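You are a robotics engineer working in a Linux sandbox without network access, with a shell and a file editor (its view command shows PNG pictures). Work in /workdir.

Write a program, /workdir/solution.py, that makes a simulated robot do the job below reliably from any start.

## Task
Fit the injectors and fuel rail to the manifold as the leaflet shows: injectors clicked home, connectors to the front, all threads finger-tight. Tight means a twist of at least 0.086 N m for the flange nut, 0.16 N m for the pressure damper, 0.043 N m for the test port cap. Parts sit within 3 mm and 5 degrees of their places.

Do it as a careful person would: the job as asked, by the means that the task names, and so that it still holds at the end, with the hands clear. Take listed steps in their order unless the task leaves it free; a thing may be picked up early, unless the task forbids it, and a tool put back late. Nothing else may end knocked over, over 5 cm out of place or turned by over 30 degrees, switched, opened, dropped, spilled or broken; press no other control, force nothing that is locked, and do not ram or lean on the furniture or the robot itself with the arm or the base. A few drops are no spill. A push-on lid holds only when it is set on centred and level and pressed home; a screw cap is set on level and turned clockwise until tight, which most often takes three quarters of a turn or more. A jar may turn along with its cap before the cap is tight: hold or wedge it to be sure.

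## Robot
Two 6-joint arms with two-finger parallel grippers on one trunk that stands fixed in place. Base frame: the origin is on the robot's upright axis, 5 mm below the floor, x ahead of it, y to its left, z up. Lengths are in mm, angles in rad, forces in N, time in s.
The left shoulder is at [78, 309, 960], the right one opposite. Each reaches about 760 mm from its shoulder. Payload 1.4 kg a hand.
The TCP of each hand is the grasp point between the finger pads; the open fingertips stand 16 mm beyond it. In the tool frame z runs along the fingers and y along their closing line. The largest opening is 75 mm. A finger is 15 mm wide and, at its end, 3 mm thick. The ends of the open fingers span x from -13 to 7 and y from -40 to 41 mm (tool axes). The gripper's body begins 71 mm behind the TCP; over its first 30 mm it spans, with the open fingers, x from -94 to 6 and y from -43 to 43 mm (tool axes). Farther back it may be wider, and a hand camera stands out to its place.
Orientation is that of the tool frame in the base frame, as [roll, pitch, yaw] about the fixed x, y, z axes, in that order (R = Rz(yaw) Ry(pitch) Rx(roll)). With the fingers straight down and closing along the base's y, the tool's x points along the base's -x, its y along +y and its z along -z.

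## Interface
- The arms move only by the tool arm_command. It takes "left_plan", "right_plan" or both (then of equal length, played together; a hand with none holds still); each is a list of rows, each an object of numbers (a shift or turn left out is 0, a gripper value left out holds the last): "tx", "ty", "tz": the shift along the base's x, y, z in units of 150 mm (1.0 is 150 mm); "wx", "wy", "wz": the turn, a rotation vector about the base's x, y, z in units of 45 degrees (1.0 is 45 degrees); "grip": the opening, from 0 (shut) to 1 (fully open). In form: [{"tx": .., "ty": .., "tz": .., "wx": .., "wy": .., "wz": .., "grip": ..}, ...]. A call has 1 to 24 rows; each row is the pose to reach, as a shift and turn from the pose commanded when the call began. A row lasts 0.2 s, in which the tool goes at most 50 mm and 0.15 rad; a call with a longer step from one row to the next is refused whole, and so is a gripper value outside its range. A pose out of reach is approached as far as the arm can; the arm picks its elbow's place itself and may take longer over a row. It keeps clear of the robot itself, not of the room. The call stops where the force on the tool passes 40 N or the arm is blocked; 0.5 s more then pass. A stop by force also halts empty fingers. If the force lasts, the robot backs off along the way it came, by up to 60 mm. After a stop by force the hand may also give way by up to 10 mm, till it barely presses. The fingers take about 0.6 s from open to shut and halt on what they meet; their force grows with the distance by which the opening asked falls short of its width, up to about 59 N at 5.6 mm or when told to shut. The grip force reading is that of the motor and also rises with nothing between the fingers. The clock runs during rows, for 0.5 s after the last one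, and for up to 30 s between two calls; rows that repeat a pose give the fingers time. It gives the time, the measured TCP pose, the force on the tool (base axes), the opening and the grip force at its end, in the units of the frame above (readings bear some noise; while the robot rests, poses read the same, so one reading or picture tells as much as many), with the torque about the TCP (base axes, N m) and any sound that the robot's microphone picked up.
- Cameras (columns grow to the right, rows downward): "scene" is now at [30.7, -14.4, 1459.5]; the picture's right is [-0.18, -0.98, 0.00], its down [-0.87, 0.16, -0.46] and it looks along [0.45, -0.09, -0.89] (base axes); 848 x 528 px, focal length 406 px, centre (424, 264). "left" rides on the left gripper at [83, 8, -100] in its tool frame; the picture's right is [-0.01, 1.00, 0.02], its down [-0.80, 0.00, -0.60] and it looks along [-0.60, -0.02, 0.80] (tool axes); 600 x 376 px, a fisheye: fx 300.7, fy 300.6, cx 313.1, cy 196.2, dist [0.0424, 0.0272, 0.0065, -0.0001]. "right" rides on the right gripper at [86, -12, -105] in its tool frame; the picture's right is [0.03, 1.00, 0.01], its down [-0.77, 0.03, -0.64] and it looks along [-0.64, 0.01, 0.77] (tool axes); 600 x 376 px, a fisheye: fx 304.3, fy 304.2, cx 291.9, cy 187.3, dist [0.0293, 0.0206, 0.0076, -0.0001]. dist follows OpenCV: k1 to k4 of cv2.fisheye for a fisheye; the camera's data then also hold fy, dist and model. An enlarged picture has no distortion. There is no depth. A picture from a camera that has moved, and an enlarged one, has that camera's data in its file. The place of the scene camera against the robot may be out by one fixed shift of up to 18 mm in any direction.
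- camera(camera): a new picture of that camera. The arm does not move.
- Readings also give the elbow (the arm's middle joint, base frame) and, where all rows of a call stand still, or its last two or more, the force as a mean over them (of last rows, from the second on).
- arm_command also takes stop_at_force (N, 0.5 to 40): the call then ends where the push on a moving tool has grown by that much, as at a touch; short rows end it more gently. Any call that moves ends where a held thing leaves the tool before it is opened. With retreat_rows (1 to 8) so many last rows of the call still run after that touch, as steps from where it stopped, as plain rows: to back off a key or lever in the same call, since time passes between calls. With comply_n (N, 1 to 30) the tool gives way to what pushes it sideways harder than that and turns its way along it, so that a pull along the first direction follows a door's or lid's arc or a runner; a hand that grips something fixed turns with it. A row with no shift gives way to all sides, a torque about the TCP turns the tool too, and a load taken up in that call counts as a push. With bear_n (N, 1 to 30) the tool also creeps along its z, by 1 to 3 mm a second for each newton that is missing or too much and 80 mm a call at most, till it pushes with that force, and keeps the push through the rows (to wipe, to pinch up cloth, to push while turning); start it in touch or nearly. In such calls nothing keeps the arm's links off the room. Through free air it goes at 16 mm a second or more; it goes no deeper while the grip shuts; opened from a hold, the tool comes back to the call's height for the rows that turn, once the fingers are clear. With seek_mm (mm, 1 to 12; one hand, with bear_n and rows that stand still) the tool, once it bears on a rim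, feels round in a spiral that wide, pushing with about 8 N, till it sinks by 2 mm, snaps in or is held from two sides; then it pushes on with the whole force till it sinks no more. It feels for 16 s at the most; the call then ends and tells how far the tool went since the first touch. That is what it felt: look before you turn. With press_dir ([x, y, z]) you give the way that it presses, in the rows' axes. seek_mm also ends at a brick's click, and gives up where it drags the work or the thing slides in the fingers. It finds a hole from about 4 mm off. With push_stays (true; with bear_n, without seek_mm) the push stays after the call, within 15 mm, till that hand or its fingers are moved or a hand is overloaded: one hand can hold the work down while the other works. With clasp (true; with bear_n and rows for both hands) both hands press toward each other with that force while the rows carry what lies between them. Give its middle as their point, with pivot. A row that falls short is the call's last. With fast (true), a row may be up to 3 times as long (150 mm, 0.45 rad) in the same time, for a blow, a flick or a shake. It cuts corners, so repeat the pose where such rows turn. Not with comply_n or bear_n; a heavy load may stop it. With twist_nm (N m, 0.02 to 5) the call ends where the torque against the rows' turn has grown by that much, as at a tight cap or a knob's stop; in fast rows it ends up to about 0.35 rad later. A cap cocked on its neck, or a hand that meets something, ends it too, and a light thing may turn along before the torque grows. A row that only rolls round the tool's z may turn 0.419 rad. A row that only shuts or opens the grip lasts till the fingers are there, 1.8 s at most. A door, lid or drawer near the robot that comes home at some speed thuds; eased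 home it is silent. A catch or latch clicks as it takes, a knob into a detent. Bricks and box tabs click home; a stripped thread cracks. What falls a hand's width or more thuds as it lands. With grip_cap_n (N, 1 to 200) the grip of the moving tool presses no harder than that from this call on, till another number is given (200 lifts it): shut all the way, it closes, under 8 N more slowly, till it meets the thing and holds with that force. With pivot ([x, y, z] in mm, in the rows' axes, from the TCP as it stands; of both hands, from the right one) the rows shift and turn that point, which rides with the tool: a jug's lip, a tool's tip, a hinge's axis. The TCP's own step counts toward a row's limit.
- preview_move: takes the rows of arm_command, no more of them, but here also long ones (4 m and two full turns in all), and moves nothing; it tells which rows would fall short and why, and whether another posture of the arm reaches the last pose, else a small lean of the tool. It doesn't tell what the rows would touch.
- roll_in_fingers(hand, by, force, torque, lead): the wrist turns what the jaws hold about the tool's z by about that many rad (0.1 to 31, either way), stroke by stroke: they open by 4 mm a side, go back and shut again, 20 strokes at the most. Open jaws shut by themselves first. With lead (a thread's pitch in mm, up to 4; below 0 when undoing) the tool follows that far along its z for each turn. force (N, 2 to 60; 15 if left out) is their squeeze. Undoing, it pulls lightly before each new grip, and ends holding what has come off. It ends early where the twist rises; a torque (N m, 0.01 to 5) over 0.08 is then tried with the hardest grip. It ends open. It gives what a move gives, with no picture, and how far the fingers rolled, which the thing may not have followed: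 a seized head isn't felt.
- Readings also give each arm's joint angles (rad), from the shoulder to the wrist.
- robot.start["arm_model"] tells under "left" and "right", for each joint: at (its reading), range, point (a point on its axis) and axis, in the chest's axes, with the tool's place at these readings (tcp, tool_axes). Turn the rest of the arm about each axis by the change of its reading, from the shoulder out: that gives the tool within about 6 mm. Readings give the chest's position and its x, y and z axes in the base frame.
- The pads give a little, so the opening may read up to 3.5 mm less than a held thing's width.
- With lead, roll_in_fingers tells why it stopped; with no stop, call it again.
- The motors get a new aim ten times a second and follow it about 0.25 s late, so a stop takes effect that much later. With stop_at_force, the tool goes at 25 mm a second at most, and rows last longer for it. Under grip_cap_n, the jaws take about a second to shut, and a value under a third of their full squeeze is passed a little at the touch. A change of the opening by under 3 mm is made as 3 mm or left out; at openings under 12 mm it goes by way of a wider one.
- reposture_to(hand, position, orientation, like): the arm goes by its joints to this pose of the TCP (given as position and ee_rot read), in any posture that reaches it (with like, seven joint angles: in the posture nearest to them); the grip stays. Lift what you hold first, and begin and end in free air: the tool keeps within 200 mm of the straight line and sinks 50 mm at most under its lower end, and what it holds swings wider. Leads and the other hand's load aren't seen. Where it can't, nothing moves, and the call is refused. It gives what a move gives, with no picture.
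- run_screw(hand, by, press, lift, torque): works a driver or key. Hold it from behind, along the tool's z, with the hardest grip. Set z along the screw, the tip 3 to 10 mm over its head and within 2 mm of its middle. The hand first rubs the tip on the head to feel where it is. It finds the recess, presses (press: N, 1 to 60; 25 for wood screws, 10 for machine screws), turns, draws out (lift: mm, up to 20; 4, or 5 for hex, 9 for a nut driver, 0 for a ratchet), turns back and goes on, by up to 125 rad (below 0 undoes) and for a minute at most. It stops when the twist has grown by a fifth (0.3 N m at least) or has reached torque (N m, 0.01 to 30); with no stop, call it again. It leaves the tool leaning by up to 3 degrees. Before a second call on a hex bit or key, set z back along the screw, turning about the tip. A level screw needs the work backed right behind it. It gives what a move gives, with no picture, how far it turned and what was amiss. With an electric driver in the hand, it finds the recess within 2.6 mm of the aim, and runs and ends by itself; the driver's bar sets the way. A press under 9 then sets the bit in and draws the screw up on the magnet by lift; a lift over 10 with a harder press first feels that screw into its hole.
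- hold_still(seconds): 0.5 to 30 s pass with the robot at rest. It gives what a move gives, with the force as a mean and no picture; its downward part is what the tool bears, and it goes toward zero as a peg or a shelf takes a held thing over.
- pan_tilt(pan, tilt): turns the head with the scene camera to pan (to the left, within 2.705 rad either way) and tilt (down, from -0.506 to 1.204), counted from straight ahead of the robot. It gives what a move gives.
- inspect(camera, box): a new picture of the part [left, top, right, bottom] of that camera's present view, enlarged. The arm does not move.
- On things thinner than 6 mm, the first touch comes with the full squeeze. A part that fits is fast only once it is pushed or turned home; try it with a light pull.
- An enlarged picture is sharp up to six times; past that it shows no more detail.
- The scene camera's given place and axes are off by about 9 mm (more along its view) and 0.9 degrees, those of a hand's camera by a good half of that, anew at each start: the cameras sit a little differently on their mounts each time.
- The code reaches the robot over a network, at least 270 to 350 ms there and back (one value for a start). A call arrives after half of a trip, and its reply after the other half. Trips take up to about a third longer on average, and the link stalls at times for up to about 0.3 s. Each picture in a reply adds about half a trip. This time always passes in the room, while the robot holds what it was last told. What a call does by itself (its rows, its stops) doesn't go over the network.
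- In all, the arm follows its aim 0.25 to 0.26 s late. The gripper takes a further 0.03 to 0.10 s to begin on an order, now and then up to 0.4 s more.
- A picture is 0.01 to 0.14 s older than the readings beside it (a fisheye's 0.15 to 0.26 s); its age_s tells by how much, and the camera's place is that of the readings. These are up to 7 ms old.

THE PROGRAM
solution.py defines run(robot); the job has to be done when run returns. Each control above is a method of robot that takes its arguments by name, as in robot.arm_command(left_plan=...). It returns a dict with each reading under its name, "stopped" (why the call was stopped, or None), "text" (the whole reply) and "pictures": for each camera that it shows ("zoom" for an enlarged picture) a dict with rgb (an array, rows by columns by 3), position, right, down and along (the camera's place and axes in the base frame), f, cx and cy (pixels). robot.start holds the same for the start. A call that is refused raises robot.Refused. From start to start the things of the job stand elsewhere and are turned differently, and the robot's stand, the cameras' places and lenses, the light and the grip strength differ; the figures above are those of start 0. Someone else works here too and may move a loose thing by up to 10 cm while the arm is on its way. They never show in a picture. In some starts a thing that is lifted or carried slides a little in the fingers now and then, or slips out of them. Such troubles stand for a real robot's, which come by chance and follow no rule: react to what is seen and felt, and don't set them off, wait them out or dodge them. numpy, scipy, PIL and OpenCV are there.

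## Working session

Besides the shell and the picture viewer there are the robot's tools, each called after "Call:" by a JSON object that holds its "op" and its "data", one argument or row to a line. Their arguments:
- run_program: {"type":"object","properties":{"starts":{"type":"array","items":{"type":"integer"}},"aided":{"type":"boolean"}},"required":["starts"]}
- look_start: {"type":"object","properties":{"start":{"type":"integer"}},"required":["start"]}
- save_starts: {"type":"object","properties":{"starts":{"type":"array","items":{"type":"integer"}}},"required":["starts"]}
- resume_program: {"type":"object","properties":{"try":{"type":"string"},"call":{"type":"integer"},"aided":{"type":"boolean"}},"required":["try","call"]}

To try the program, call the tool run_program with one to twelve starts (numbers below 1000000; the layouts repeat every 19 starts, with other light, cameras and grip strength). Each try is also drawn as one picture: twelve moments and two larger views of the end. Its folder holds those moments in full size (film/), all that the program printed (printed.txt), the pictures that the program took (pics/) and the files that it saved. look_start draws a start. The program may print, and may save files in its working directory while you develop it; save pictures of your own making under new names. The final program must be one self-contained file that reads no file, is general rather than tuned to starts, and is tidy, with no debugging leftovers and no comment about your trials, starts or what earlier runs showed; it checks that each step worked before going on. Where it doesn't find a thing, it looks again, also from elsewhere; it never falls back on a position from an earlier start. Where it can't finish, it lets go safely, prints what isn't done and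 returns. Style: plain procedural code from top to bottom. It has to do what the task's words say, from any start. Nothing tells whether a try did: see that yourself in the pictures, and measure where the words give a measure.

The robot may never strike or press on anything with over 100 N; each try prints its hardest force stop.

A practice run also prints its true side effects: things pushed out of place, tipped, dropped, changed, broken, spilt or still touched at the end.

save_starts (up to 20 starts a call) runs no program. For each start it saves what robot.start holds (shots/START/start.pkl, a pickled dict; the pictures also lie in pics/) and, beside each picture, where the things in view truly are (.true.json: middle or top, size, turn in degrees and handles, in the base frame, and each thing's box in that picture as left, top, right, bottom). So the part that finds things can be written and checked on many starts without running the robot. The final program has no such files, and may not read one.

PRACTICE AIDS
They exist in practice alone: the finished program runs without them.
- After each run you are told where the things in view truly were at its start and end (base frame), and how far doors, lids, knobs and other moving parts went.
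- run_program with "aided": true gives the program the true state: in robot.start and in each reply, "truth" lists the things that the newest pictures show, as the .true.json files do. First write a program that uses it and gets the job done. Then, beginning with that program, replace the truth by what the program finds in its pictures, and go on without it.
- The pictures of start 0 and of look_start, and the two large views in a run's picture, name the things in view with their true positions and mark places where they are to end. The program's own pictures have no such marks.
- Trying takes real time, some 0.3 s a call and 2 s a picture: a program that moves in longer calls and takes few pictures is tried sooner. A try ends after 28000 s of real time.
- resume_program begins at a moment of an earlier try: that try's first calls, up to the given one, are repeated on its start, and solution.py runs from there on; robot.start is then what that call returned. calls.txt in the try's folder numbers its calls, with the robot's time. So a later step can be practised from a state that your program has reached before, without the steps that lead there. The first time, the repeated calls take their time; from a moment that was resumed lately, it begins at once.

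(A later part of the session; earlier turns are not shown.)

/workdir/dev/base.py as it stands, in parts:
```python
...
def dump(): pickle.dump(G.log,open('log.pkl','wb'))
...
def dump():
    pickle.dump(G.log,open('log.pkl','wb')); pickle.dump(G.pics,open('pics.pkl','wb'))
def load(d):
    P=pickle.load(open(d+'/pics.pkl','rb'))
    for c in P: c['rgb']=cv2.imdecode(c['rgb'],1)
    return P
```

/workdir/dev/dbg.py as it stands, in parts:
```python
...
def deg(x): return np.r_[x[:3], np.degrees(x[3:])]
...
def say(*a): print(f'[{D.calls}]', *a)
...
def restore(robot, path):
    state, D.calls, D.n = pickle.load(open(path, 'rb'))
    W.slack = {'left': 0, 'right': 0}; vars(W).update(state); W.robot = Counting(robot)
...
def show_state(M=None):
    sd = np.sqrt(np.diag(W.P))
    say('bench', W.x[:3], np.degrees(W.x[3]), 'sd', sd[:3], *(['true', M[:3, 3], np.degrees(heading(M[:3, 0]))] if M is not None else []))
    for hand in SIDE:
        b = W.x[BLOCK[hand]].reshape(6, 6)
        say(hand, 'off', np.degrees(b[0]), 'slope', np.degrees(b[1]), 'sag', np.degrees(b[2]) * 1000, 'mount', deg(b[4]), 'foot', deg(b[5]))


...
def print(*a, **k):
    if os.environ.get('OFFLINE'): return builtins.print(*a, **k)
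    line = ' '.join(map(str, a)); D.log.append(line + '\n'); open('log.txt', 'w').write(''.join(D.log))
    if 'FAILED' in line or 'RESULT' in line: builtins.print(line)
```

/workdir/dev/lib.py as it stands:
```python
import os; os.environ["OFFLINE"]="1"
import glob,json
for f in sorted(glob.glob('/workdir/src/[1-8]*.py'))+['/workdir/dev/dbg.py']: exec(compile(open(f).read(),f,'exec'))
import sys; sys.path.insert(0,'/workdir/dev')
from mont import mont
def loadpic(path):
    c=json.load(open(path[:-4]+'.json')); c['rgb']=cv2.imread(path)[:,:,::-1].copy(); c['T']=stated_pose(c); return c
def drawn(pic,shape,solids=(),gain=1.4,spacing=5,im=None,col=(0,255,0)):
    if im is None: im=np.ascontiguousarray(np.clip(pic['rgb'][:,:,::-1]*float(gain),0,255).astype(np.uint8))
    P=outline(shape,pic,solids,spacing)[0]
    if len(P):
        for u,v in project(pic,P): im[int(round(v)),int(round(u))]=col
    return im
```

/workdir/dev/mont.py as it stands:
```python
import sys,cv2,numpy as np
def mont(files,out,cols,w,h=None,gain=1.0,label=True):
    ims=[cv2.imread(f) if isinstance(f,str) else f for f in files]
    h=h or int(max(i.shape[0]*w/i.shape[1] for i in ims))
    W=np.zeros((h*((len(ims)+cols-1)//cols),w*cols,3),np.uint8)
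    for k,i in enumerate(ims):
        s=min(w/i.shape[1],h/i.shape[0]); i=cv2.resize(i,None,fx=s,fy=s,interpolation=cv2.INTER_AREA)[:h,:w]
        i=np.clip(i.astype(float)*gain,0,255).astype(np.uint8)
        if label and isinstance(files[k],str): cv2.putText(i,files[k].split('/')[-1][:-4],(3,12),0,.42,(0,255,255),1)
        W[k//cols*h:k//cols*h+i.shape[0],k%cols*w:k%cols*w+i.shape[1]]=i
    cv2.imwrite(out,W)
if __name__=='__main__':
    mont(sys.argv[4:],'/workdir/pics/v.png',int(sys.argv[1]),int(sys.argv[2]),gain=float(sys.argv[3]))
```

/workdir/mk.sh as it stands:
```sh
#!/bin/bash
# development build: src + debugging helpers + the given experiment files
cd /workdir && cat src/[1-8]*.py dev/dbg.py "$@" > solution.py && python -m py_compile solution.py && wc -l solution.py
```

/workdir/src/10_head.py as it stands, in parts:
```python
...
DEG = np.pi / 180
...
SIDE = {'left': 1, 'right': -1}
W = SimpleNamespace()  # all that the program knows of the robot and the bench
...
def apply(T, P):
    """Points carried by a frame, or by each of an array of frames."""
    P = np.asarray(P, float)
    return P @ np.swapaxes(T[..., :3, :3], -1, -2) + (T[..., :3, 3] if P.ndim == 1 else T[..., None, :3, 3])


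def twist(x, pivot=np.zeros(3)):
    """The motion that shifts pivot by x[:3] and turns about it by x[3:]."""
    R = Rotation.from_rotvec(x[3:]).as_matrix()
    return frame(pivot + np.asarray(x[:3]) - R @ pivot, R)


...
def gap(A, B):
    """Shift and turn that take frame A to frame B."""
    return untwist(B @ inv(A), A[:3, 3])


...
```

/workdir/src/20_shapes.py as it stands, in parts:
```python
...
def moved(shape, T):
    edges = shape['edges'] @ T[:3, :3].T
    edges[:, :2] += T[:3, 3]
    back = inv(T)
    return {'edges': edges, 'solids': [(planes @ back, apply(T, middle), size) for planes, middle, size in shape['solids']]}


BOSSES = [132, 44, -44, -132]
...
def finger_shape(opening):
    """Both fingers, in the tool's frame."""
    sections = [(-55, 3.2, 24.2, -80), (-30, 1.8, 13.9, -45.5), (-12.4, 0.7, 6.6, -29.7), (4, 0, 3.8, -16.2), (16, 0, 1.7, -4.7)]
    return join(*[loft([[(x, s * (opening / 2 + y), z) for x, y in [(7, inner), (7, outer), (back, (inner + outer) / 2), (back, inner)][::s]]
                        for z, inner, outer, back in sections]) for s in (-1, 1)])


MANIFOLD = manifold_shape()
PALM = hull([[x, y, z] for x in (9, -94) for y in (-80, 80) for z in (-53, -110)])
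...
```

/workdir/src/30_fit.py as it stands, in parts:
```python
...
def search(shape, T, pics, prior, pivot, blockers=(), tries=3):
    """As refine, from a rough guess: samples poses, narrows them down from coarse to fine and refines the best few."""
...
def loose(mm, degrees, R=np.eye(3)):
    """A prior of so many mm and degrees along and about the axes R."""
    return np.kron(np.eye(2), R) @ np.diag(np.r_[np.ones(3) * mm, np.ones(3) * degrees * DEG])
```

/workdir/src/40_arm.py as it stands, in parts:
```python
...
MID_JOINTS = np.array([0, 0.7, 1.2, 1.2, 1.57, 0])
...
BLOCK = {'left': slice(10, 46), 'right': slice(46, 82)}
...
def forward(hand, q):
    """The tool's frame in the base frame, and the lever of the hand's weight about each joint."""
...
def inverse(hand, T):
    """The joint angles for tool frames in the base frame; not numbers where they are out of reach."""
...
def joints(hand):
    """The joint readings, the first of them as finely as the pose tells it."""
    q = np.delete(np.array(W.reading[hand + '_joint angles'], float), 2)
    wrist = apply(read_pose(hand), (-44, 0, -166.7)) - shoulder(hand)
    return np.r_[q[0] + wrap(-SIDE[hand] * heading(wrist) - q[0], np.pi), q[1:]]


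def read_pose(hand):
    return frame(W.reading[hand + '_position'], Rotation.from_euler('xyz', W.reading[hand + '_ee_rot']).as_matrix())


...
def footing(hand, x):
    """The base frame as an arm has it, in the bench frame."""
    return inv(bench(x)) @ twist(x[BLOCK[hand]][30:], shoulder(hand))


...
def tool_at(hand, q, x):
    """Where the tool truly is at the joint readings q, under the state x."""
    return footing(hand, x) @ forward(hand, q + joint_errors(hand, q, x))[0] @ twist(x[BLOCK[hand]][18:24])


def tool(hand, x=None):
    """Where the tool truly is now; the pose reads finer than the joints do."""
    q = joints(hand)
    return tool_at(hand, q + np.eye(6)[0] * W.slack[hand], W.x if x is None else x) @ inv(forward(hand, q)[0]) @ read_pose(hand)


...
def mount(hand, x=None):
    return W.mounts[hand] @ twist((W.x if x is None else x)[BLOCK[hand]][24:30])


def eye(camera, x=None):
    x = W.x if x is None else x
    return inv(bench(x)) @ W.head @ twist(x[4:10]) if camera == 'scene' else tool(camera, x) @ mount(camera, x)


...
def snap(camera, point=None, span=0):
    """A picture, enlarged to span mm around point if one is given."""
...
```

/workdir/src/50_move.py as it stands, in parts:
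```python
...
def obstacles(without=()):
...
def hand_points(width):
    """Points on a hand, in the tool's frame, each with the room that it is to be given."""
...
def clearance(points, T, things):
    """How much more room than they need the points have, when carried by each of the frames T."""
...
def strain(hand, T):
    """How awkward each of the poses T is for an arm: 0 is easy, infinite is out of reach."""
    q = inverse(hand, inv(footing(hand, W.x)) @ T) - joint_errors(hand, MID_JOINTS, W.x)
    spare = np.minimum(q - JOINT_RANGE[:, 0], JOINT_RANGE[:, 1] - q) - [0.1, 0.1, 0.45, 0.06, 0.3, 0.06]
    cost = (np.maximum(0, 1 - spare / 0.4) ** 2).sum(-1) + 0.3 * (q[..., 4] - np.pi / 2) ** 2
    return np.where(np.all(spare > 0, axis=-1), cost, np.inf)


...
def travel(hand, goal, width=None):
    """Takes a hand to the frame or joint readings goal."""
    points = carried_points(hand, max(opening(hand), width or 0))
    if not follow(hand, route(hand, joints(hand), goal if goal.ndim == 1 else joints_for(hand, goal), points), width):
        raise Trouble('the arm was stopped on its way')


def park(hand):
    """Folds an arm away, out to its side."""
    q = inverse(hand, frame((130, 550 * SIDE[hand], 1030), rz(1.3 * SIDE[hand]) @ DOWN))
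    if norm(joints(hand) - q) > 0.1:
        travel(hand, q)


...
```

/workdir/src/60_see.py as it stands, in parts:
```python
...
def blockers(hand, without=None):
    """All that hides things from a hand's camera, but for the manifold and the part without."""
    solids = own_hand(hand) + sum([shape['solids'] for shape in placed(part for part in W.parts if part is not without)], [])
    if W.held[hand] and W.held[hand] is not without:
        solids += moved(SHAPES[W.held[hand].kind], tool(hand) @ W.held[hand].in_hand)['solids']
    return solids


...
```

Call:
{"op": "resume_program", "data": {
  "try": "017_start4",
  "call": 276,
  "aided": true
}}

```text
start 4: the program ran to its end; ended at 663 s after 103 calls; force stops 0; side effects: inj rail is still touched; picture: runs/025_start4/film.png
truly, at the start (base frame, mm): injector seal middle [435.0, -188.0, 749.0], turned -23.0 degrees; injector seal middle [370.0, -321.0, 749.0], turned 144.0 degrees; injector seal middle [607.0, 305.0, 749.0], turned -89.0 degrees; injector seal middle [453.0, -264.0, 749.0], turned 109.0 degrees; fuel rail middle [331.0, 50.0, 771.0], turned -91.0 degrees; rail spacer middle [620.0, -113.0, 755.0], turned -72.0 degrees; orange injector middle [367.0, 297.0, 785.0], turned -161.0 degrees; orange injector middle [415.0, 297.0, 785.0], turned -173.0 degrees; orange injector middle [458.0, 296.0, 785.0], turned -155.0 degrees; orange injector middle [506.0, 296.0, 785.0], turned -169.0 degrees; flange nut middle [568.0, 496.0, 748.0], turned 116.0 degrees; flange nut middle [360.0, 474.0, 748.0], turned -111.0 degrees; pressure damper middle [566.0, -135.0, 761.0], turned -78.0 degrees; test port cap middle [389.0, 456.0, 751.0], turned -155.0 degrees
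truly, at the end (base frame, mm): injector seal middle [418.0, 88.0, 797.0], turned 9.0 degrees; injector seal middle [415.0, -88.0, 797.0], turned 131.0 degrees; injector seal middle [419.0, 176.0, 797.0], turned -103.0 degrees; injector seal middle [417.0, 0.0, 797.0], turned -27.0 degrees; fuel rail middle [437.0, 59.0, 866.0], turned -91.0 degrees; orange injector middle [409.0, 88.0, 820.0], turned -91.0 degrees; orange injector middle [408.0, 0.0, 820.0], turned -88.0 degrees; orange injector middle [407.0, -88.0, 820.0], turned -92.0 degrees; orange injector middle [410.0, 176.0, 820.0], turned -92.0 degrees; pressure damper middle [566.0, -135.0, 761.0], turned -78.0 degrees; leaflet middle [792.0, 67.0, 875.0], turned -91.0 degrees
```

```bash
cd /workdir && sed -n '/CHECK spacer/,$p' runs/025_start4/log.txt | tail -52 && python dev/mont.py 2 600 1 runs/025_start4/s_*.jpg
```

```text
[313] CHECK spacer True [ 37.98 -88.3  103.34] tilt [-0.6 -0.6] yaw -69.7
[313] plan spacer [131.82 -74.     0.  ] -> [ 38.   88.  103.4] right cost 2.56 tilt 35 hold 1
  [316] learn q=0.26 n=872 |x|=3.9 [ 2.09  1.04 -2.08 -0.01  0.02  0.02] sd [0.29 0.2  0.26] REJECTED
  [317] locate spacer o46 q=0.65 n=381 [ 5.5   0.65 -1.03  0.11  0.07  0.  ] [137.32 -73.35  -1.03]
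[322] grasp err [-0.11 -1.64 -0.66 -0.47  0.12  0.25]
  [323] locate spacer o47 q=0.64 n=433 [ 1.68 -0.55 -0.08  0.17 -0.03  0.  ] [139.   -73.91  -1.11]
[324] shut pad [133.73 -73.17  20.48] F [-6.16 -2.6   0.2 ] tq [-0.02 -0.01  0.02] w 17.7 g 31.8
[325] up pad [132.83 -73.34  48.96] F [-4.86 -2.28 -0.3 ] tq [-0.02 -0.03  0.02] w 17.7 g 31.2 part [132.9  -75.31  27.39] axis [ 0.95 -0.05]
  [328] held spacer o48 q=0.61 n=348 [-1.56  0.05 -0.77  0.05 -0.07 -0.18] sd [0.15 0.22 0.1 ]
[328] hover err [  0.07  -2.24 -10.08   0.48  -0.29  -0.  ]
  [334] held spacer o49 q=0.61 n=346 [-0.06 -0.02  0.18 -0.03  0.04 -0.09] sd [0.15 0.21 0.1 ]
[334] hover err [-0.97  1.9   1.91  0.22 -0.18  0.  ]
[339] hover err [ 0.62 -0.42  0.32 -0.12 -0.04 -0.  ]
[339] hover pad [ 38.2   89.09 168.24] F [1.56 2.43 1.3 ] tq [-0.02  0.02 -0.06] w 17.7 g 32.2 part [ 37.38  88.42 148.08] axis [ 0.04 -0.12]
[340] bear pad [ 38.96  89.74 121.63] F [0.66 2.41 6.9 ] tq [-0.14  0.15 -0.02] w 17.9 g 31.8 part [ 38.36  89.3  101.46] axis [-0.58 -0.75]
[341] open pad [ 37.82  89.11 118.32] F [-1.85 -2.83 -0.1 ] tq [ 0.01 -0.02 -0.06] w 24.9 g 0.0
  [344] locate spacer o50 q=0.70 n=329 [ 0.47  1.73 -0.42  0.    0.41  0.  ] [ 38.47  89.73 102.98]
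[344] CHECK spacer True [ 38.47  89.73 102.98] tilt [-0.18 -0.76] yaw -59.4
[344] CHECKPOINT spacers real 69
[344] plan rail [-106.2  -10.     5. ] -> [ 0.   0.  99.5] left cost 0.95 tilt 10 hold 5
  [350] locate rail o51 q=0.56 n=409 [ 0.28 -0.01  0.44 -0.14  0.01 -0.11] [-105.92  -10.01    5.44]
[354] grasp err [ 0.61  0.08  0.12 -0.02 -0.13  0.24]
  [355] locate rail o52 q=0.66 n=365 [-0.41 -0.92  0.61 -0.16  0.2  -0.03] [-106.33  -10.94    6.05]
[356] shut pad [-106.49   -9.83   28.42] F [-2.92  1.35  0.5 ] tq [ 0.02 -0.05 -0.04] w 21.7 g 52.8
[357] up pad [-107.47   -9.82   56.79] F [-1.44  2.58 -3.9 ] tq [-0.05 -0.06 -0.02] w 21.7 g 52.6 part [-107.63  -10.9    34.41] axis [0.39 0.23]
[357] CHECKPOINT railup real 83
  [360] held rail o53 q=0.58 n=337 [ 0.11 -0.1  -0.61  0.06  0.07  0.11] sd [0.13 0.35 0.51]
[360] hover err [  0.17   0.02 -10.93  -0.17   0.28  -0.19]
  [363] held rail o54 q=0.58 n=336 [ 0.06 -0.07 -0.3   0.12  0.02  0.01] sd [0.14 0.36 0.53]
[363] hover err [ 1.    0.09 -0.43  0.22 -0.09  0.23]
[366] hover err [ 0.54  0.24  1.21  0.16 -0.08  0.21]
[366] hover pad [ -0.4    0.51 139.8 ] F [-1.32  1.08 -4.4 ] tq [-0.01 -0.04 -0.01] w 21.7 g 53.0 part [ -0.54  -0.24 118.29] axis [0.08 0.16]
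[367] CHECKPOINT railhover real 96
[368] bear 4 pad [  0.43   0.77 130.45] F [ 0.3   0.11 -2.2 ] tq [0.02 0.03 0.05] w 21.7 g 53.0 part [  0.37   0.05 108.94] axis [-0.14  0.06]
  [370] held rail o55 q=0.60 n=335 [ 0.02 -0.1  -0.14  0.18  0.07  0.  ] sd [0.17 0.35 0.52]
[370] seen pad [  0.34   0.76 130.4 ] F [ 0.3   0.11 -2.2 ] tq [0.02 0.03 0.05] w 21.7 g 53.0 part [  0.18   0.08 109.02] axis [0.06 0.02]
[372] bear 10 pad [  0.72   1.06 119.68] F [ 1.04 -2.28  7.9 ] tq [-0.03 -0.2   0.03] w 21.7 g 53.4 part [ 0.59  0.41 98.3 ] axis [-0.03 -0.08]
  [374] held rail o56 q=0.61 n=333 [-0.   -0.06 -0.17  0.15 -0.06  0.03] sd [0.17 0.34 0.53]
[374] seen pad [  0.74   0.73 120.71] F [ 1.04 -2.28  7.9 ] tq [-0.03 -0.2   0.03] w 21.7 g 53.4 part [ 0.62  0.17 99.49] axis [-0.06 -0.19]
[376] bear 18 pad [  0.91   1.11 119.08] F [-1.59 -0.53 15.  ] tq [-0.17 -0.35  0.01] w 21.7 g 52.5 part [ 0.85  0.55 97.86] axis [-0.25 -0.2 ]
  [378] held rail o57 q=0.62 n=335 [ 0.09 -0.04 -0.16  0.05  0.12  0.08] sd [0.17 0.32 0.5 ]
[378] seen pad [  0.77   0.88 120.45] F [-1.59 -0.53 15.  ] tq [-0.17 -0.35  0.01] w 21.7 g 52.5 part [ 0.7   0.42 99.37] axis [-0.3  -0.27]
[379] CHECKPOINT end real 116
```

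View /workdir/pics/v.png

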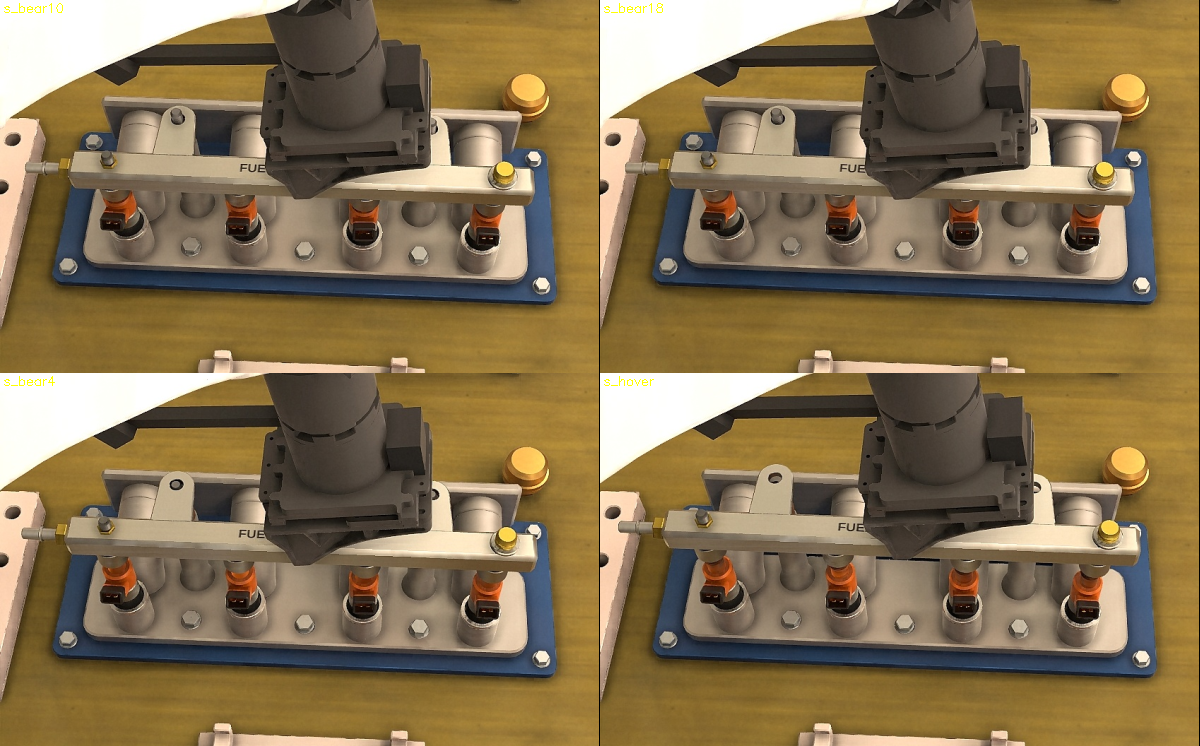

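```bash
cd /workdir; ls runs/025_start4/pics | sed -n '1,400p' | awk 'NR%2==0' | tr '\n' ' ' | cut -c1-900; sed -n '312,326p' runs/025_start4/calls.txt | cut -c1-150
```

```text
317_zoom.png 321_right.png 322_zoom.png 328_zoom.png 332_right.png 333_zoom.png 339_right.png 340_zoom.png 345_right.png 350_right.png 354_right.png 355_zoom.png 358_right.png 359_zoom.png 366_zoom.png 370_right.png 371_zoom.png 376_right.png 377_zoom.png 382_right.png 387_right.png 388_zoom.png 393_left.png 394_left.png 399_left.png 403_left.png 404_left.png 407_left.png 408_left.png 411_left.png 412_zoom.png 414_left.png 415_left.png 416_zoom.png 418_left.png 419_left.png 420_zoom.png 422_left.png 423_left.png 424_zoom.png 
312 574.3 s camera
313 575.1 s inspect
314 576.9 s arm_command
315 581.2 s arm_command
316 581.6 s camera
317 582.4 s inspect
318 584.0 s arm_command
319 585.0 s arm_command
320 586.0 s arm_command
321 587.2 s arm_command
322 588.4 s arm_command
323 588.7 s inspect
324 590.5 s arm_command
325 592.1 s arm_command
326 596.3 s arm_command
```

```bash
cd /workdir && head -3 runs/025_start4/calls.txt; tail -2 runs/025_start4/calls.txt; wc -l runs/025_start4/calls.txt; cd runs/025_start4; ls pics/*.png | sed -n '1,22p' | tr '\n' ' '; cd ../..; python dev/mont.py 2 600 1.5 runs/025_start4/pics/358_right.png runs/025_start4/pics/359_zoom.png runs/025_start4/pics/366_zoom.png runs/025_start4/o47*.jpg
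```

```text
1 2.3 s arm_command
2 4.8 s arm_command
3 5.2 s inspect
378 661.9 s camera
379 662.5 s inspect
379 runs/025_start4/calls.txt
pics/317_zoom.png pics/321_right.png pics/322_zoom.png pics/328_zoom.png pics/332_right.png pics/333_zoom.png pics/339_right.png pics/340_zoom.png pics/345_right.png pics/350_right.png pics/354_right.png pics/355_zoom.png pics/358_right.png pics/359_zoom.png pics/366_zoom.png pics/370_right.png pics/371_zoom.png pics/376_right.png pics/377_zoom.png pics/382_right.png pics/387_right.png pics/388_zoom.png [ WARN:0@0.032] global loadsave.cpp:275 findDecoder imread_('runs/025_start4/o47*.jpg'): can't open/read file: check file path/integrity
Traceback (most recent call last):
  File "/workdir/dev/mont.py", line 13, in <module>
    mont(sys.argv[4:],'/workdir/pics/v.png',int(sys.argv[1]),int(sys.argv[2]),gain=float(sys.argv[3]))
    ~~~~^^^^^^^^^^^^^^^^^^^^^^^^^^^^^^^^^^^^^^^^^^^^^^^^^^^^^^^^^^^^^^^^^^^^^^^^^^^^^^^^^^^^^^^^^^^^^^
  File "/workdir/dev/mont.py", line 4, in mont
    h=h or int(max(i.shape[0]*w/i.shape[1] for i in ims))
               ~~~^^^^^^^^^^^^^^^^^^^^^^^^^^^^^^^^^^^^^^
  File "/workdir/dev/mont.py", line 4, in <genexpr>
    h=h or int(max(i.shape[0]*w/i.shape[1] for i in ims))
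                   ^^^^^^^
AttributeError: 'NoneType' object has no attribute 'shape'
```

View /workdir/pics/v.png

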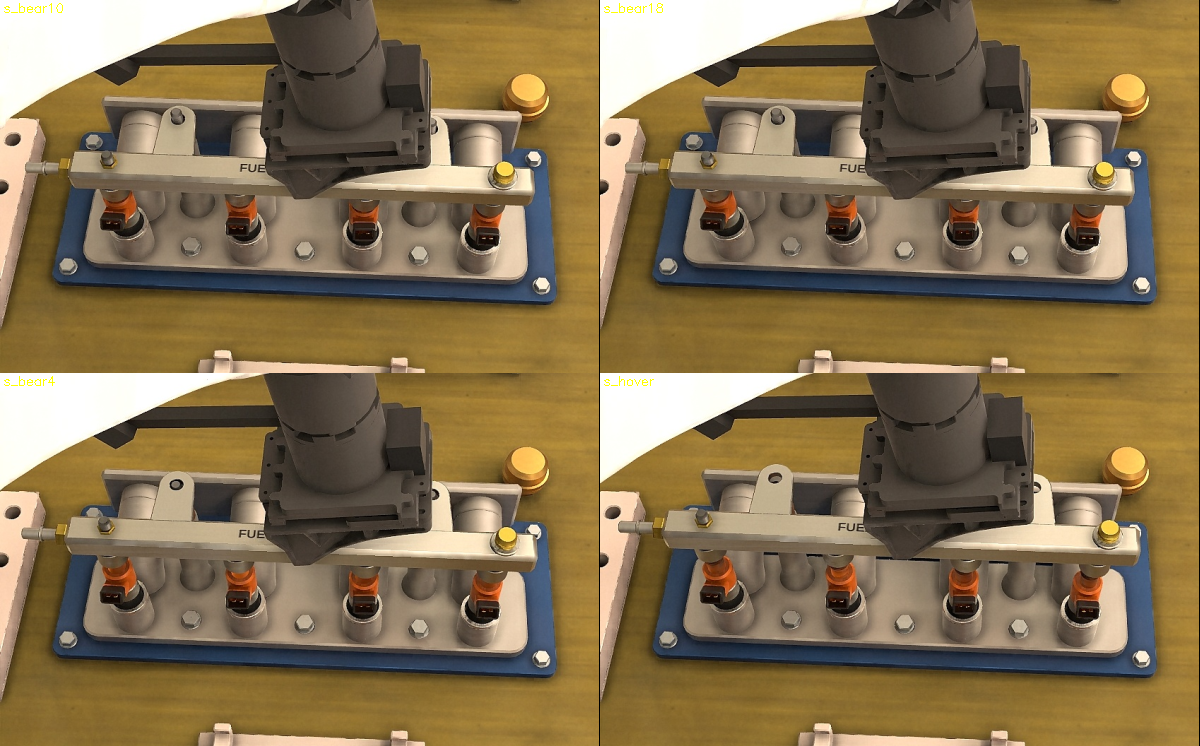

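```bash
cd /workdir && python dev/mont.py 2 500 1.5 runs/025_start4/pics/358_right.png runs/025_start4/o046*.jpg runs/025_start4/pics/366_zoom.png runs/025_start4/o047*.jpg; python - <<'E'
import pickle
for t in pickle.load(open('/workdir/data/survey4.pkl','rb'))['truth']:
    if 'spacer' in t['name'] or 'rail' in t['name']: print(t)
E
```

```text
{'name': 'fuel rail', 'centre': [331.0, 50.0, 771.0], 'size': [347.0, 61.0, 47.0], 'yaw': -91.0, 'tilt': 0, 'foot_top_z': [748.0, 795.0]}
{'name': 'rail spacer', 'centre': [620.0, -113.0, 755.0], 'size': [19.0, 19.0, 25.0], 'yaw': -72.0, 'tilt': 0, 'foot_top_z': [743.0, 768.0]}
{'name': 'rail spacer', 'centre': [548.0, -33.0, 755.0], 'size': [19.0, 19.0, 25.0], 'yaw': -7.0, 'tilt': 0, 'foot_top_z': [743.0, 768.0]}
```

View /workdir/pics/v.png

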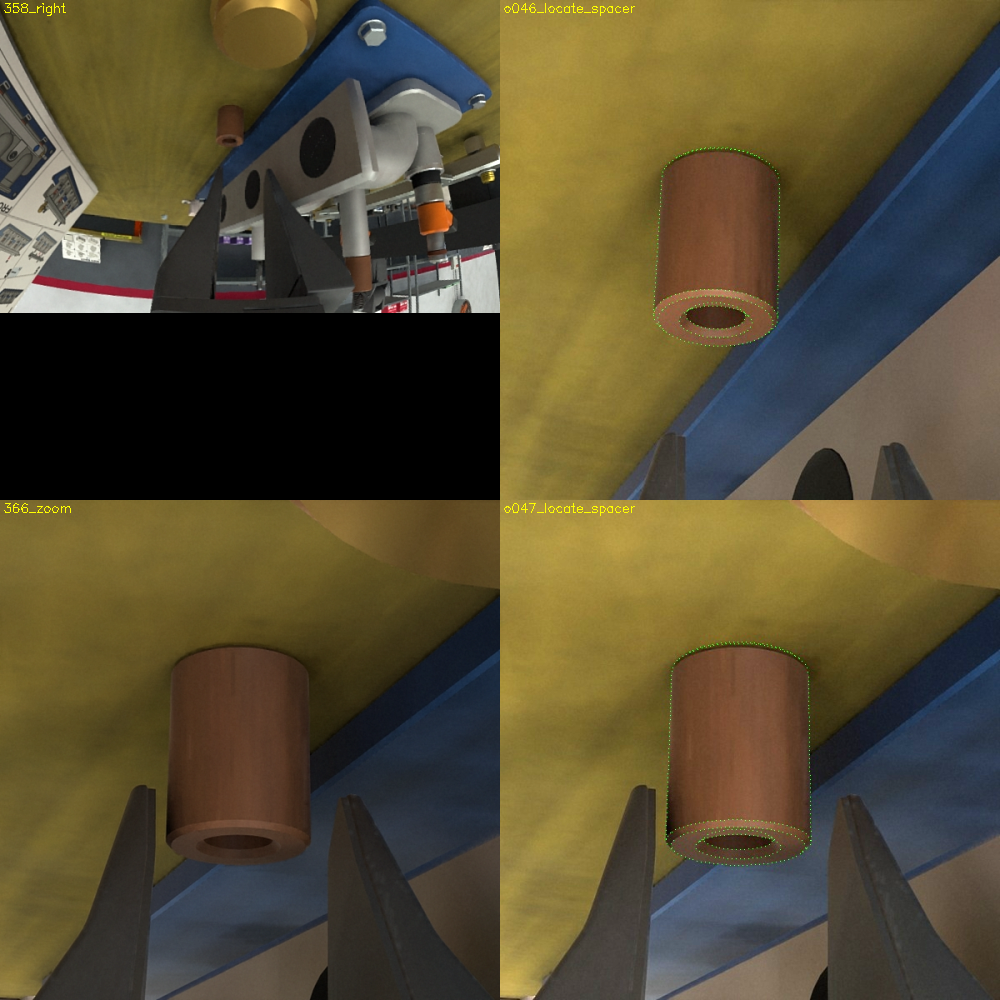

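```bash
cd /workdir && cat > dev/t.py <<'E'
exec(open('/workdir/dev/lib.py').read())
restore(SimpleNamespace(start=None),'runs/017_start4/ck_injectors.pkl'); hand='right'; W.x[BLOCK[hand]][18:24]=0
show_state()
for f in sorted(glob.glob('runs/025_start4/pics/*_right.png'))[1:]:
    pic=loadpic(f); q=inverse(hand,pic['T']@inv(W.mounts[hand])); T=tool_at(hand,q,W.x); pic['T']=T@mount(hand)
    bl=moved({'edges':np.zeros((0,4,3)),'solids':finger_shape(20)['solids']+finger_shape(30)['solids']+[PALM]},T)['solids']
    fit=search(MANIFOLD,np.eye(4),[pic],loose(4,1.5),T[:3,3],bl)
    e=gap(T,inv(fit.T)@T)
    J=np.array([gap(T,tool_at(hand,q+d*1e-4,W.x))/1e-4 for d in np.eye(6)]).T; w=np.r_[1,1,1,300,300,300]
    dq=np.linalg.solve((J.T*w**2)@J+np.eye(6)/(1*DEG)**2*.3,(J.T*w**2)@e)
    print(f[-14:],f'q={fit.quality:.2f}',q,'lever',forward(hand,q)[1].round(),'err',deg(e),'dq',np.degrees(dq))
    if '358' in f: cv2.imwrite('pics/v.png',drawn(pic,moved(MANIFOLD,fit.T),bl,spacing=3))
E
python dev/t.py
```

```text
[276] bench [405.58  41.76 743.25] -0.9695171112122035 sd [4.22 4.15 3.45]
[276] left off [ 0.15  0.26  0.41  0.16 -1.07 -1.76] slope [ 0.08  0.07 -0.15  0.07 -0.27  0.01] sag [0.   0.47 1.32 3.73 4.15 0.02] mount [-5.33 -2.47  4.02 -0.29  0.06  0.41] foot [-5.44  0.33  1.96  0.16 -0.47 -0.01]
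[276] right off [ 0.22 -0.18  0.53  2.6   1.    0.72] slope [-0.05  0.03 -0.11  0.03  0.01  0.07] sag [0.   0.5  1.77 3.23 3.63 0.03] mount [-3.08 -2.04 -6.8   0.3  -0.77  0.34] foot [ 2.85 -1.14 -0.81 -0.22 -0.17  0.01]
/332_right.png q=0.50 [0.6  0.48 1.43 0.74 1.59 0.08] lever [ -0. 436. 315.  64.  -1.  -0.] err [-0.04  0.31  0.62  0.11  0.12  0.04] dq [-0.03  0.03 -0.19  0.19 -0.17  0.  ]
/339_right.png q=0.49 [0.59 0.47 1.47 0.71 1.58 0.07] lever [ -0. 434. 313.  63.   0.  -0.] err [ 1.34 -0.69  1.33  0.02  0.2  -0.24] dq [-0.22  0.22 -0.64  0.56 -0.11  0.08]
/345_right.png q=0.48 [0.6  0.47 1.48 0.71 1.59 0.08] lever [ -0. 432. 313.  63.  -0.  -0.] err [ 1.34 -1.2   0.82  0.07  0.15 -0.2 ] dq [-0.28  0.12 -0.37  0.32 -0.16 -0.01]
/350_right.png q=0.48 [0.59 0.47 1.47 0.7  1.59 0.08] lever [ -0. 433. 314.  64.  -0.  -0.] err [0.06 0.77 1.44 0.08 0.18 0.03] dq [ 0.01  0.12 -0.52  0.48 -0.16  0.05]
/354_right.png q=0.48 [0.59 0.51 1.52 0.62 1.59 0.07] lever [ -0. 438. 310.  64.  -1.  -0.] err [ 0.84 -1.26  0.19  0.13 -0.02 -0.2 ] dq [-0.23 -0.09  0.11 -0.11 -0.09  0.02]
/358_right.png q=0.45 [ 0.35  1.17  0.69  1.12  0.95 -1.43] lever [ -0. 518. 274.  22.  39.   1.] err [-7.33 -1.97  0.34 -0.03  0.43  0.02] dq [ 0.03 -1.72  3.26 -0.85 -0.13 -0.09]
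/370_right.png q=0.65 [ 0.84  0.87  0.81  0.79  1.55 -0.01] lever [ -0. 542. 339.  89.   2.  -0.] err [0.38 0.7  0.03 0.03 0.17 0.3 ] dq [-0.06  0.31 -0.57  0.31 -0.32 -0.21]
/376_right.png q=0.62 [ 0.84  0.84  0.91  0.71  1.54 -0.02] lever [ -0. 539. 342.  90.   2.  -0.] err [ 1.84 -0.6   0.31 -0.    0.06  0.04] dq [-0.22  0.24 -0.49  0.27 -0.18 -0.18]
/382_right.png q=0.62 [ 0.84  0.84  0.92  0.7   1.54 -0.01] lever [ -0. 538. 343.  91.   2.  -0.] err [ 1.8  -0.23  0.37 -0.    0.09  0.02] dq [-0.19  0.32 -0.64  0.35 -0.17 -0.13]
/387_right.png q=0.57 [ 0.84  0.84  1.01  0.61  1.55 -0.02] lever [ -0. 539. 342.  90.   2.  -0.] err [ 2.32 -0.21  0.62  0.1  -0.06 -0.05] dq [-0.21  0.22 -0.47  0.12 -0.11 -0.11]
```

```bash
cd /workdir && cat > dev/x6.py <<'E'
def main(robot):
    restore(robot, '/workdir/data/cal4.pkl'); out = []
    rnd = np.random.default_rng(3)
    for hand in SIDE:
        q = np.c_[rnd.uniform(-.4, 1.1, 60000), rnd.uniform(0, 1.3, 60000), rnd.uniform(.45, 2, 60000), rnd.uniform(-.3, 1.45, 60000), rnd.uniform(.7, 2.4, 60000), rnd.uniform(-1.95, 1.95, 60000)]
        T = tool_at(hand, q, W.x); ok = (T[:, 2, 3] > 40) & (T[:, 2, 3] < 230) & (T[:, 2, 2] < -0.5) & (T[:, 0, 3] < 170) & (strain(hand, T) < np.inf)
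        q, T = q[ok], T[ok]
        seen = apply(inv(T @ mount(hand)), [(x, y, 40) for x in (0, 90) for y in BOSSES])
        ok = np.mean((abs(seen[..., 0]) < seen[..., 2]) & (abs(seen[..., 1]) < 0.6 * seen[..., 2]) & (seen[..., 2] < 350), axis=1) > 0.45
        q, T = q[ok], T[ok]; q = q[clearance(hand_points(75), T, obstacles()) > 20]
        done = [q[0]]
        for k in range(39): done.append(q[np.min([norm((q - d) * [1, 1, 1, 1, 1, .6], axis=1) for d in done], axis=0).argmax()])
        while done:
            goal = done.pop(int(np.argmin(norm(np.array(done) - joints(hand), axis=1)))); before = joints(hand)
            try: travel(hand, goal)
            except Trouble as e: say(e); continue
            pic = snap(hand); bl = blockers(hand)
            fit = search(MANIFOLD, np.eye(4), [pic], loose(4, 1.5), tool(hand)[:3, 3], bl)
            e = gap(tool(hand), inv(fit.T) @ tool(hand)); say(hand, joints(hand), f'q={fit.quality:.2f}', deg(e))
            out.append(dict(hand=hand, q=inverse(hand, read_pose(hand)), before=before, C=inv(fit.T) @ pic['T'], quality=fit.quality, spread=fit.spread, pivot=tool(hand)[:3, 3], F=W.reading[hand + '_ft_force']))
        park(hand)
    pickle.dump(out, open('kin.pkl', 'wb'))
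E
./mk.sh dev/sk.py dev/x6.py
```

```text
1053 solution.py
```

Call:
{"op": "resume_program", "data": {
  "try": "021_start4",
  "call": 59
}}

```text
start 4: the program ran to its end; ended at 393 s after 165 calls; force stops 0; side effects: none; picture: runs/026_start4/film.png
truly, at the start (base frame, mm): injector seal middle [435.0, -188.0, 749.0], turned -23.0 degrees; injector seal middle [370.0, -321.0, 749.0], turned 144.0 degrees; injector seal middle [607.0, 305.0, 749.0], turned -89.0 degrees; injector seal middle [453.0, -264.0, 749.0], turned 109.0 degrees; fuel rail middle [331.0, 50.0, 771.0], turned -91.0 degrees; rail spacer middle [620.0, -113.0, 755.0], turned -72.0 degrees; orange injector middle [367.0, 297.0, 785.0], turned -161.0 degrees; orange injector middle [415.0, 297.0, 785.0], turned -173.0 degrees; orange injector middle [458.0, 296.0, 785.0], turned -155.0 degrees; orange injector middle [506.0, 296.0, 785.0], turned -169.0 degrees; flange nut middle [568.0, 496.0, 748.0], turned 116.0 degrees; flange nut middle [360.0, 474.0, 748.0], turned -111.0 degrees; pressure damper middle [566.0, -135.0, 761.0], turned -78.0 degrees; test port cap middle [389.0, 456.0, 751.0], turned -155.0 degrees
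truly, at the end (base frame, mm): injector seal middle [435.0, -188.0, 749.0], turned -23.0 degrees; injector seal middle [370.0, -321.0, 749.0], turned 144.0 degrees; injector seal middle [607.0, 305.0, 749.0], turned -89.0 degrees; injector seal middle [453.0, -264.0, 749.0], turned 109.0 degrees; fuel rail middle [331.0, 50.0, 771.0], turned -91.0 degrees; rail spacer middle [548.0, -33.0, 755.0], turned -7.0 degrees; rail spacer middle [620.0, -113.0, 755.0], turned -72.0 degrees; orange injector middle [367.0, 297.0, 785.0], turned -161.0 degrees; orange injector middle [415.0, 297.0, 785.0], turned -173.0 degrees; orange injector middle [458.0, 296.0, 785.0], turned -155.0 degrees; orange injector middle [506.0, 296.0, 785.0], turned -169.0 degrees; flange nut middle [568.0, 496.0, 748.0], turned 116.0 degrees; flange nut middle [360.0, 474.0, 748.0], turned -111.0 degrees; pressure damper middle [566.0, -135.0, 761.0], turned -78.0 degrees; test port cap middle [389.0, 456.0, 751.0], turned -155.0 degrees
```

```bash
cd /workdir && cat > dev/k4.py <<'E'
exec(open('/workdir/dev/lib.py').read())
from scipy.optimize import least_squares
restore(SimpleNamespace(start=None),'data/cal4.pkl'); data=pickle.load(open('runs/026_start4/kin.pkl','rb'))
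for hand in SIDE:
    d=[r for r in data if r['hand']==hand and r['quality']>0.33]; q=np.array([r['q'] for r in d]); lever=forward(hand,q)[1]; s=SIDE[hand]
    Tt=np.array([r['C']@inv(mount(hand)) for r in d]); sign=np.sign(q-np.array([r['before'] for r in d]))
    base=tool_at(hand,q,W.x); e=np.array([gap(a,b) for a,b in zip(base,Tt)])
    print(hand,len(d),'cal rms',deg(np.sqrt((e**2).mean(0))),'max',deg(abs(e).max(0)))
    def model(x,use):
        x=x.reshape(-1,6)*use[:,None]
        dq=x[0]*DEG+x[1]*DEG*(q-MID_JOINTS)+x[2]*DEG/1000*lever+x[5]*DEG*sign+x[6]*DEG*np.tanh(lever/3)+x[7]*DEG*(q-MID_JOINTS)**2+x[8]*DEG*np.sin(2*q)+x[9]*DEG*np.cos(2*q)
        u=np.r_[1,1,1,DEG,DEG,DEG]
        return footing(hand,W.x)@twist(x[3]*u)@forward(hand,q+dq)[0]@twist(x[4]*u)
    def err(x,use): return np.array([gap(a,b) for a,b in zip(model(x,use),Tt)])
    for name,use in [('off+foot',[1,0,0,1,0,0,0,0,0,0]),('+slope+sag',[1,1,1,1,0,0,0,0,0,0]),('+tool',[1,1,1,1,1,0,0,0,0,0]),('+dir',[1,1,1,1,1,1,0,0,0,0]),('+gsign',[1,1,1,1,1,1,1,0,0,0]),('+quad',[1,1,1,1,1,1,1,1,0,0])]:
        use=np.array(use,float); pr=np.repeat([3,1,5,3,5,.5,1,.5,.3,.3],6)
        r=least_squares(lambda x:np.r_[(err(x,use)/[.6,.6,.6,.002,.002,.002]).ravel(),x/pr],np.zeros(60),loss='soft_l1',max_nfev=12)
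        e=err(r.x,use); print(' ',name,'rms',deg(np.sqrt((e**2).mean(0))),'max',deg(abs(e).max(0)))
        if name in('+tool','+quad'): print(r.x.reshape(-1,6)[use>0])
E
python dev/k4.py
```

```text
left 40 cal rms [1.5  1.71 1.16 0.26 0.43 0.21] max [2.74 4.55 2.52 0.63 0.78 0.56]
  off+foot rms [1.08 1.28 0.99 0.27 0.33 0.16] max [2.85 3.13 2.92 0.56 1.   0.36]
  +slope+sag rms [0.74 0.94 0.78 0.17 0.21 0.14] max [1.85 2.51 2.06 0.54 0.47 0.46]
  +tool rms [0.73 0.9  0.77 0.18 0.21 0.14] max [1.67 2.04 1.96 0.45 0.51 0.45]
[[-1.86  0.64  0.08  0.42 -1.15 -1.64]
 [-0.02  0.03 -0.29 -0.54 -0.35 -0.01]
 [-0.    0.33  0.82  0.7   0.24  0.28]
 [ 0.82  0.59 -0.08 -0.11 -0.72 -1.78]
 [-0.2   1.01 -0.37  0.01  0.02  0.91]]
  +dir rms [0.66 0.84 0.73 0.19 0.19 0.13] max [1.61 2.09 2.06 0.42 0.5  0.42]
  +gsign rms [0.61 0.85 0.75 0.17 0.19 0.13] max [1.47 2.24 2.44 0.5  0.5  0.4 ]
  +quad rms [0.57 0.85 0.77 0.17 0.18 0.13] max [1.33 2.19 2.4  0.49 0.62 0.39]
[[-2.    0.8  -0.14  0.47 -1.23 -1.22]
 [-0.08  0.12 -0.21 -0.51 -0.02  0.01]
 [ 0.   -0.1   1.43  1.11  3.29  1.64]
 [ 1.1   1.87 -0.17 -0.05 -0.78 -1.91]
 [-0.15  1.35 -0.06 -0.01  0.05  1.28]
 [-0.04 -0.03  0.02 -0.03 -0.08 -0.01]
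 [-0.    0.1  -0.02  0.05  0.03  0.06]
 [ 0.13 -0.2   0.01 -0.2   0.12 -0.03]]
right 40 cal rms [2.58 1.29 1.06 0.23 0.34 0.21] max [9.21 3.12 2.42 0.54 0.88 0.43]
  off+foot rms [2.82 1.23 1.23 0.27 0.45 0.2 ] max [9.89 4.33 4.42 0.74 1.09 0.48]
  +slope+sag rms [2.41 0.86 0.87 0.23 0.31 0.19] max [8.72 2.93 3.41 0.51 0.81 0.42]
  +tool rms [2.39 0.86 0.86 0.16 0.21 0.13] max [8.26 3.18 3.33 0.46 0.57 0.33]
[[-0.64  0.58 -0.54  3.37  1.05  0.32]
 [-0.1   0.23 -0.28  0.01  0.13 -0.02]
 [ 0.   -0.84  3.03  3.67  7.4   1.08]
 [ 0.41 -0.7  -1.23 -0.03 -0.27  0.74]
 [-0.21  0.67  0.65 -0.32  0.02  0.38]]
  +dir rms [2.42 0.87 0.86 0.15 0.22 0.12] max [8.33 2.89 3.01 0.48 0.58 0.27]
  +gsign rms [2.32 0.84 0.86 0.14 0.19 0.11] max [8.17 3.03 3.12 0.47 0.47 0.27]
  +quad rms [2.18 0.82 0.86 0.16 0.17 0.11] max [7.62 3.21 3.33 0.47 0.42 0.29]
[[-0.43  0.61 -0.7   3.35  1.03  0.31]
 [-0.25  0.18 -0.42 -0.27  0.19 -0.01]
 [-0.   -0.95  3.3   0.55  5.2   4.49]
 [ 0.4  -1.11 -1.01 -0.07 -0.23  0.49]
 [-0.24  0.65  0.86 -0.32  0.03  0.37]
 [-0.04 -0.03  0.   -0.03  0.02 -0.  ]
 [-0.    0.07 -0.08  0.09  0.14 -0.03]
 [ 0.16 -0.12  0.35 -0.09  0.02 -0.03]]
```

```bash
cd /workdir && grep '\] right' runs/026_start4/log.txt | awk '{print}' | cut -c1-130 | python -c "
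import sys,re
for l in sys.stdin:
    v=[float(x) for x in re.findall(r'-?\d+\.\d*',l)]
    if abs(v[7])>2.5: print(l.rstrip())
"; python - <<'E'
exec(open('/workdir/dev/lib.py').read())
restore(SimpleNamespace(start=None),'data/cal4.pkl'); data=pickle.load(open('runs/026_start4/kin.pkl','rb'))
for r in data:
    if r['hand']=='right':
        T=tool_at('right',r['q'],W.x); e=gap(T,r['C']@inv(mount('right')))
        if abs(e[0])>2.5: print(r['q'],T[:3,3].round(),'cam',r['C'][:3,3].round(),deg(e),'sd',np.sqrt(np.diag(r['spread']))[:3],np.array(r['F']))
E
```

```text
[152] right [ 0.26  1.14  0.56  1.35  1.64 -0.94] q=0.59 [-9.    1.53 -0.28 -0.37  0.89  0.13]
[156] right [ 0.59  1.17  0.52  0.81  0.92 -0.74] q=0.51 [-7.16 -1.56  1.34  0.05  0.24  0.18]
[189] right [0.3  1.03 0.64 1.38 1.31 0.49] q=0.58 [-5.29 -3.17  1.34  0.18 -0.16 -0.45]
[209] right [0.61 1.09 0.55 1.05 1.52 1.69] q=0.64 [-4.72 -4.24  0.74 -0.04 -0.44 -0.36]
[ 0.26  1.15  0.56  1.36  1.64 -0.94] [ 147. -261.  110.] cam [ 118. -339.  221.] [-9.21  2.58 -0.31 -0.38  0.88  0.25] sd [1.11 1.18 1.31] [4.  1.6 0. ]
[ 0.59  1.18  0.51  0.82  0.91 -0.74] [118.  61. 134.] cam [122. -78. 140.] [-8.11 -0.54  1.26  0.05  0.24  0.29] sd [0.16 0.53 0.38] [2.6 1.7 0.5]
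[0.3  1.03 0.64 1.38 1.31 0.49] [  85. -146.  149.] cam [  -8. -173.  257.] [-5.87 -2.28  1.3   0.15 -0.15 -0.32] sd [0.31 0.22 0.33] [-6.2 -1.5 -0.9]
[0.61 1.08 0.55 1.05 1.52 1.69] [118.  42. 158.] cam [ 24.  85. 256.] [-5.76 -3.12  0.7  -0.05 -0.43 -0.22] sd [0.28 0.24 0.45] [4.1 3.6 1.3]
[0.1  1.   0.77 1.19 0.73 1.33] [ 144. -138.  207.] cam [  92. -163.  336.] [-3.15 -0.63  0.59 -0.2  -0.02 -0.4 ] sd [0.57 0.73 0.86] [5.1 0.6 0.4]
```

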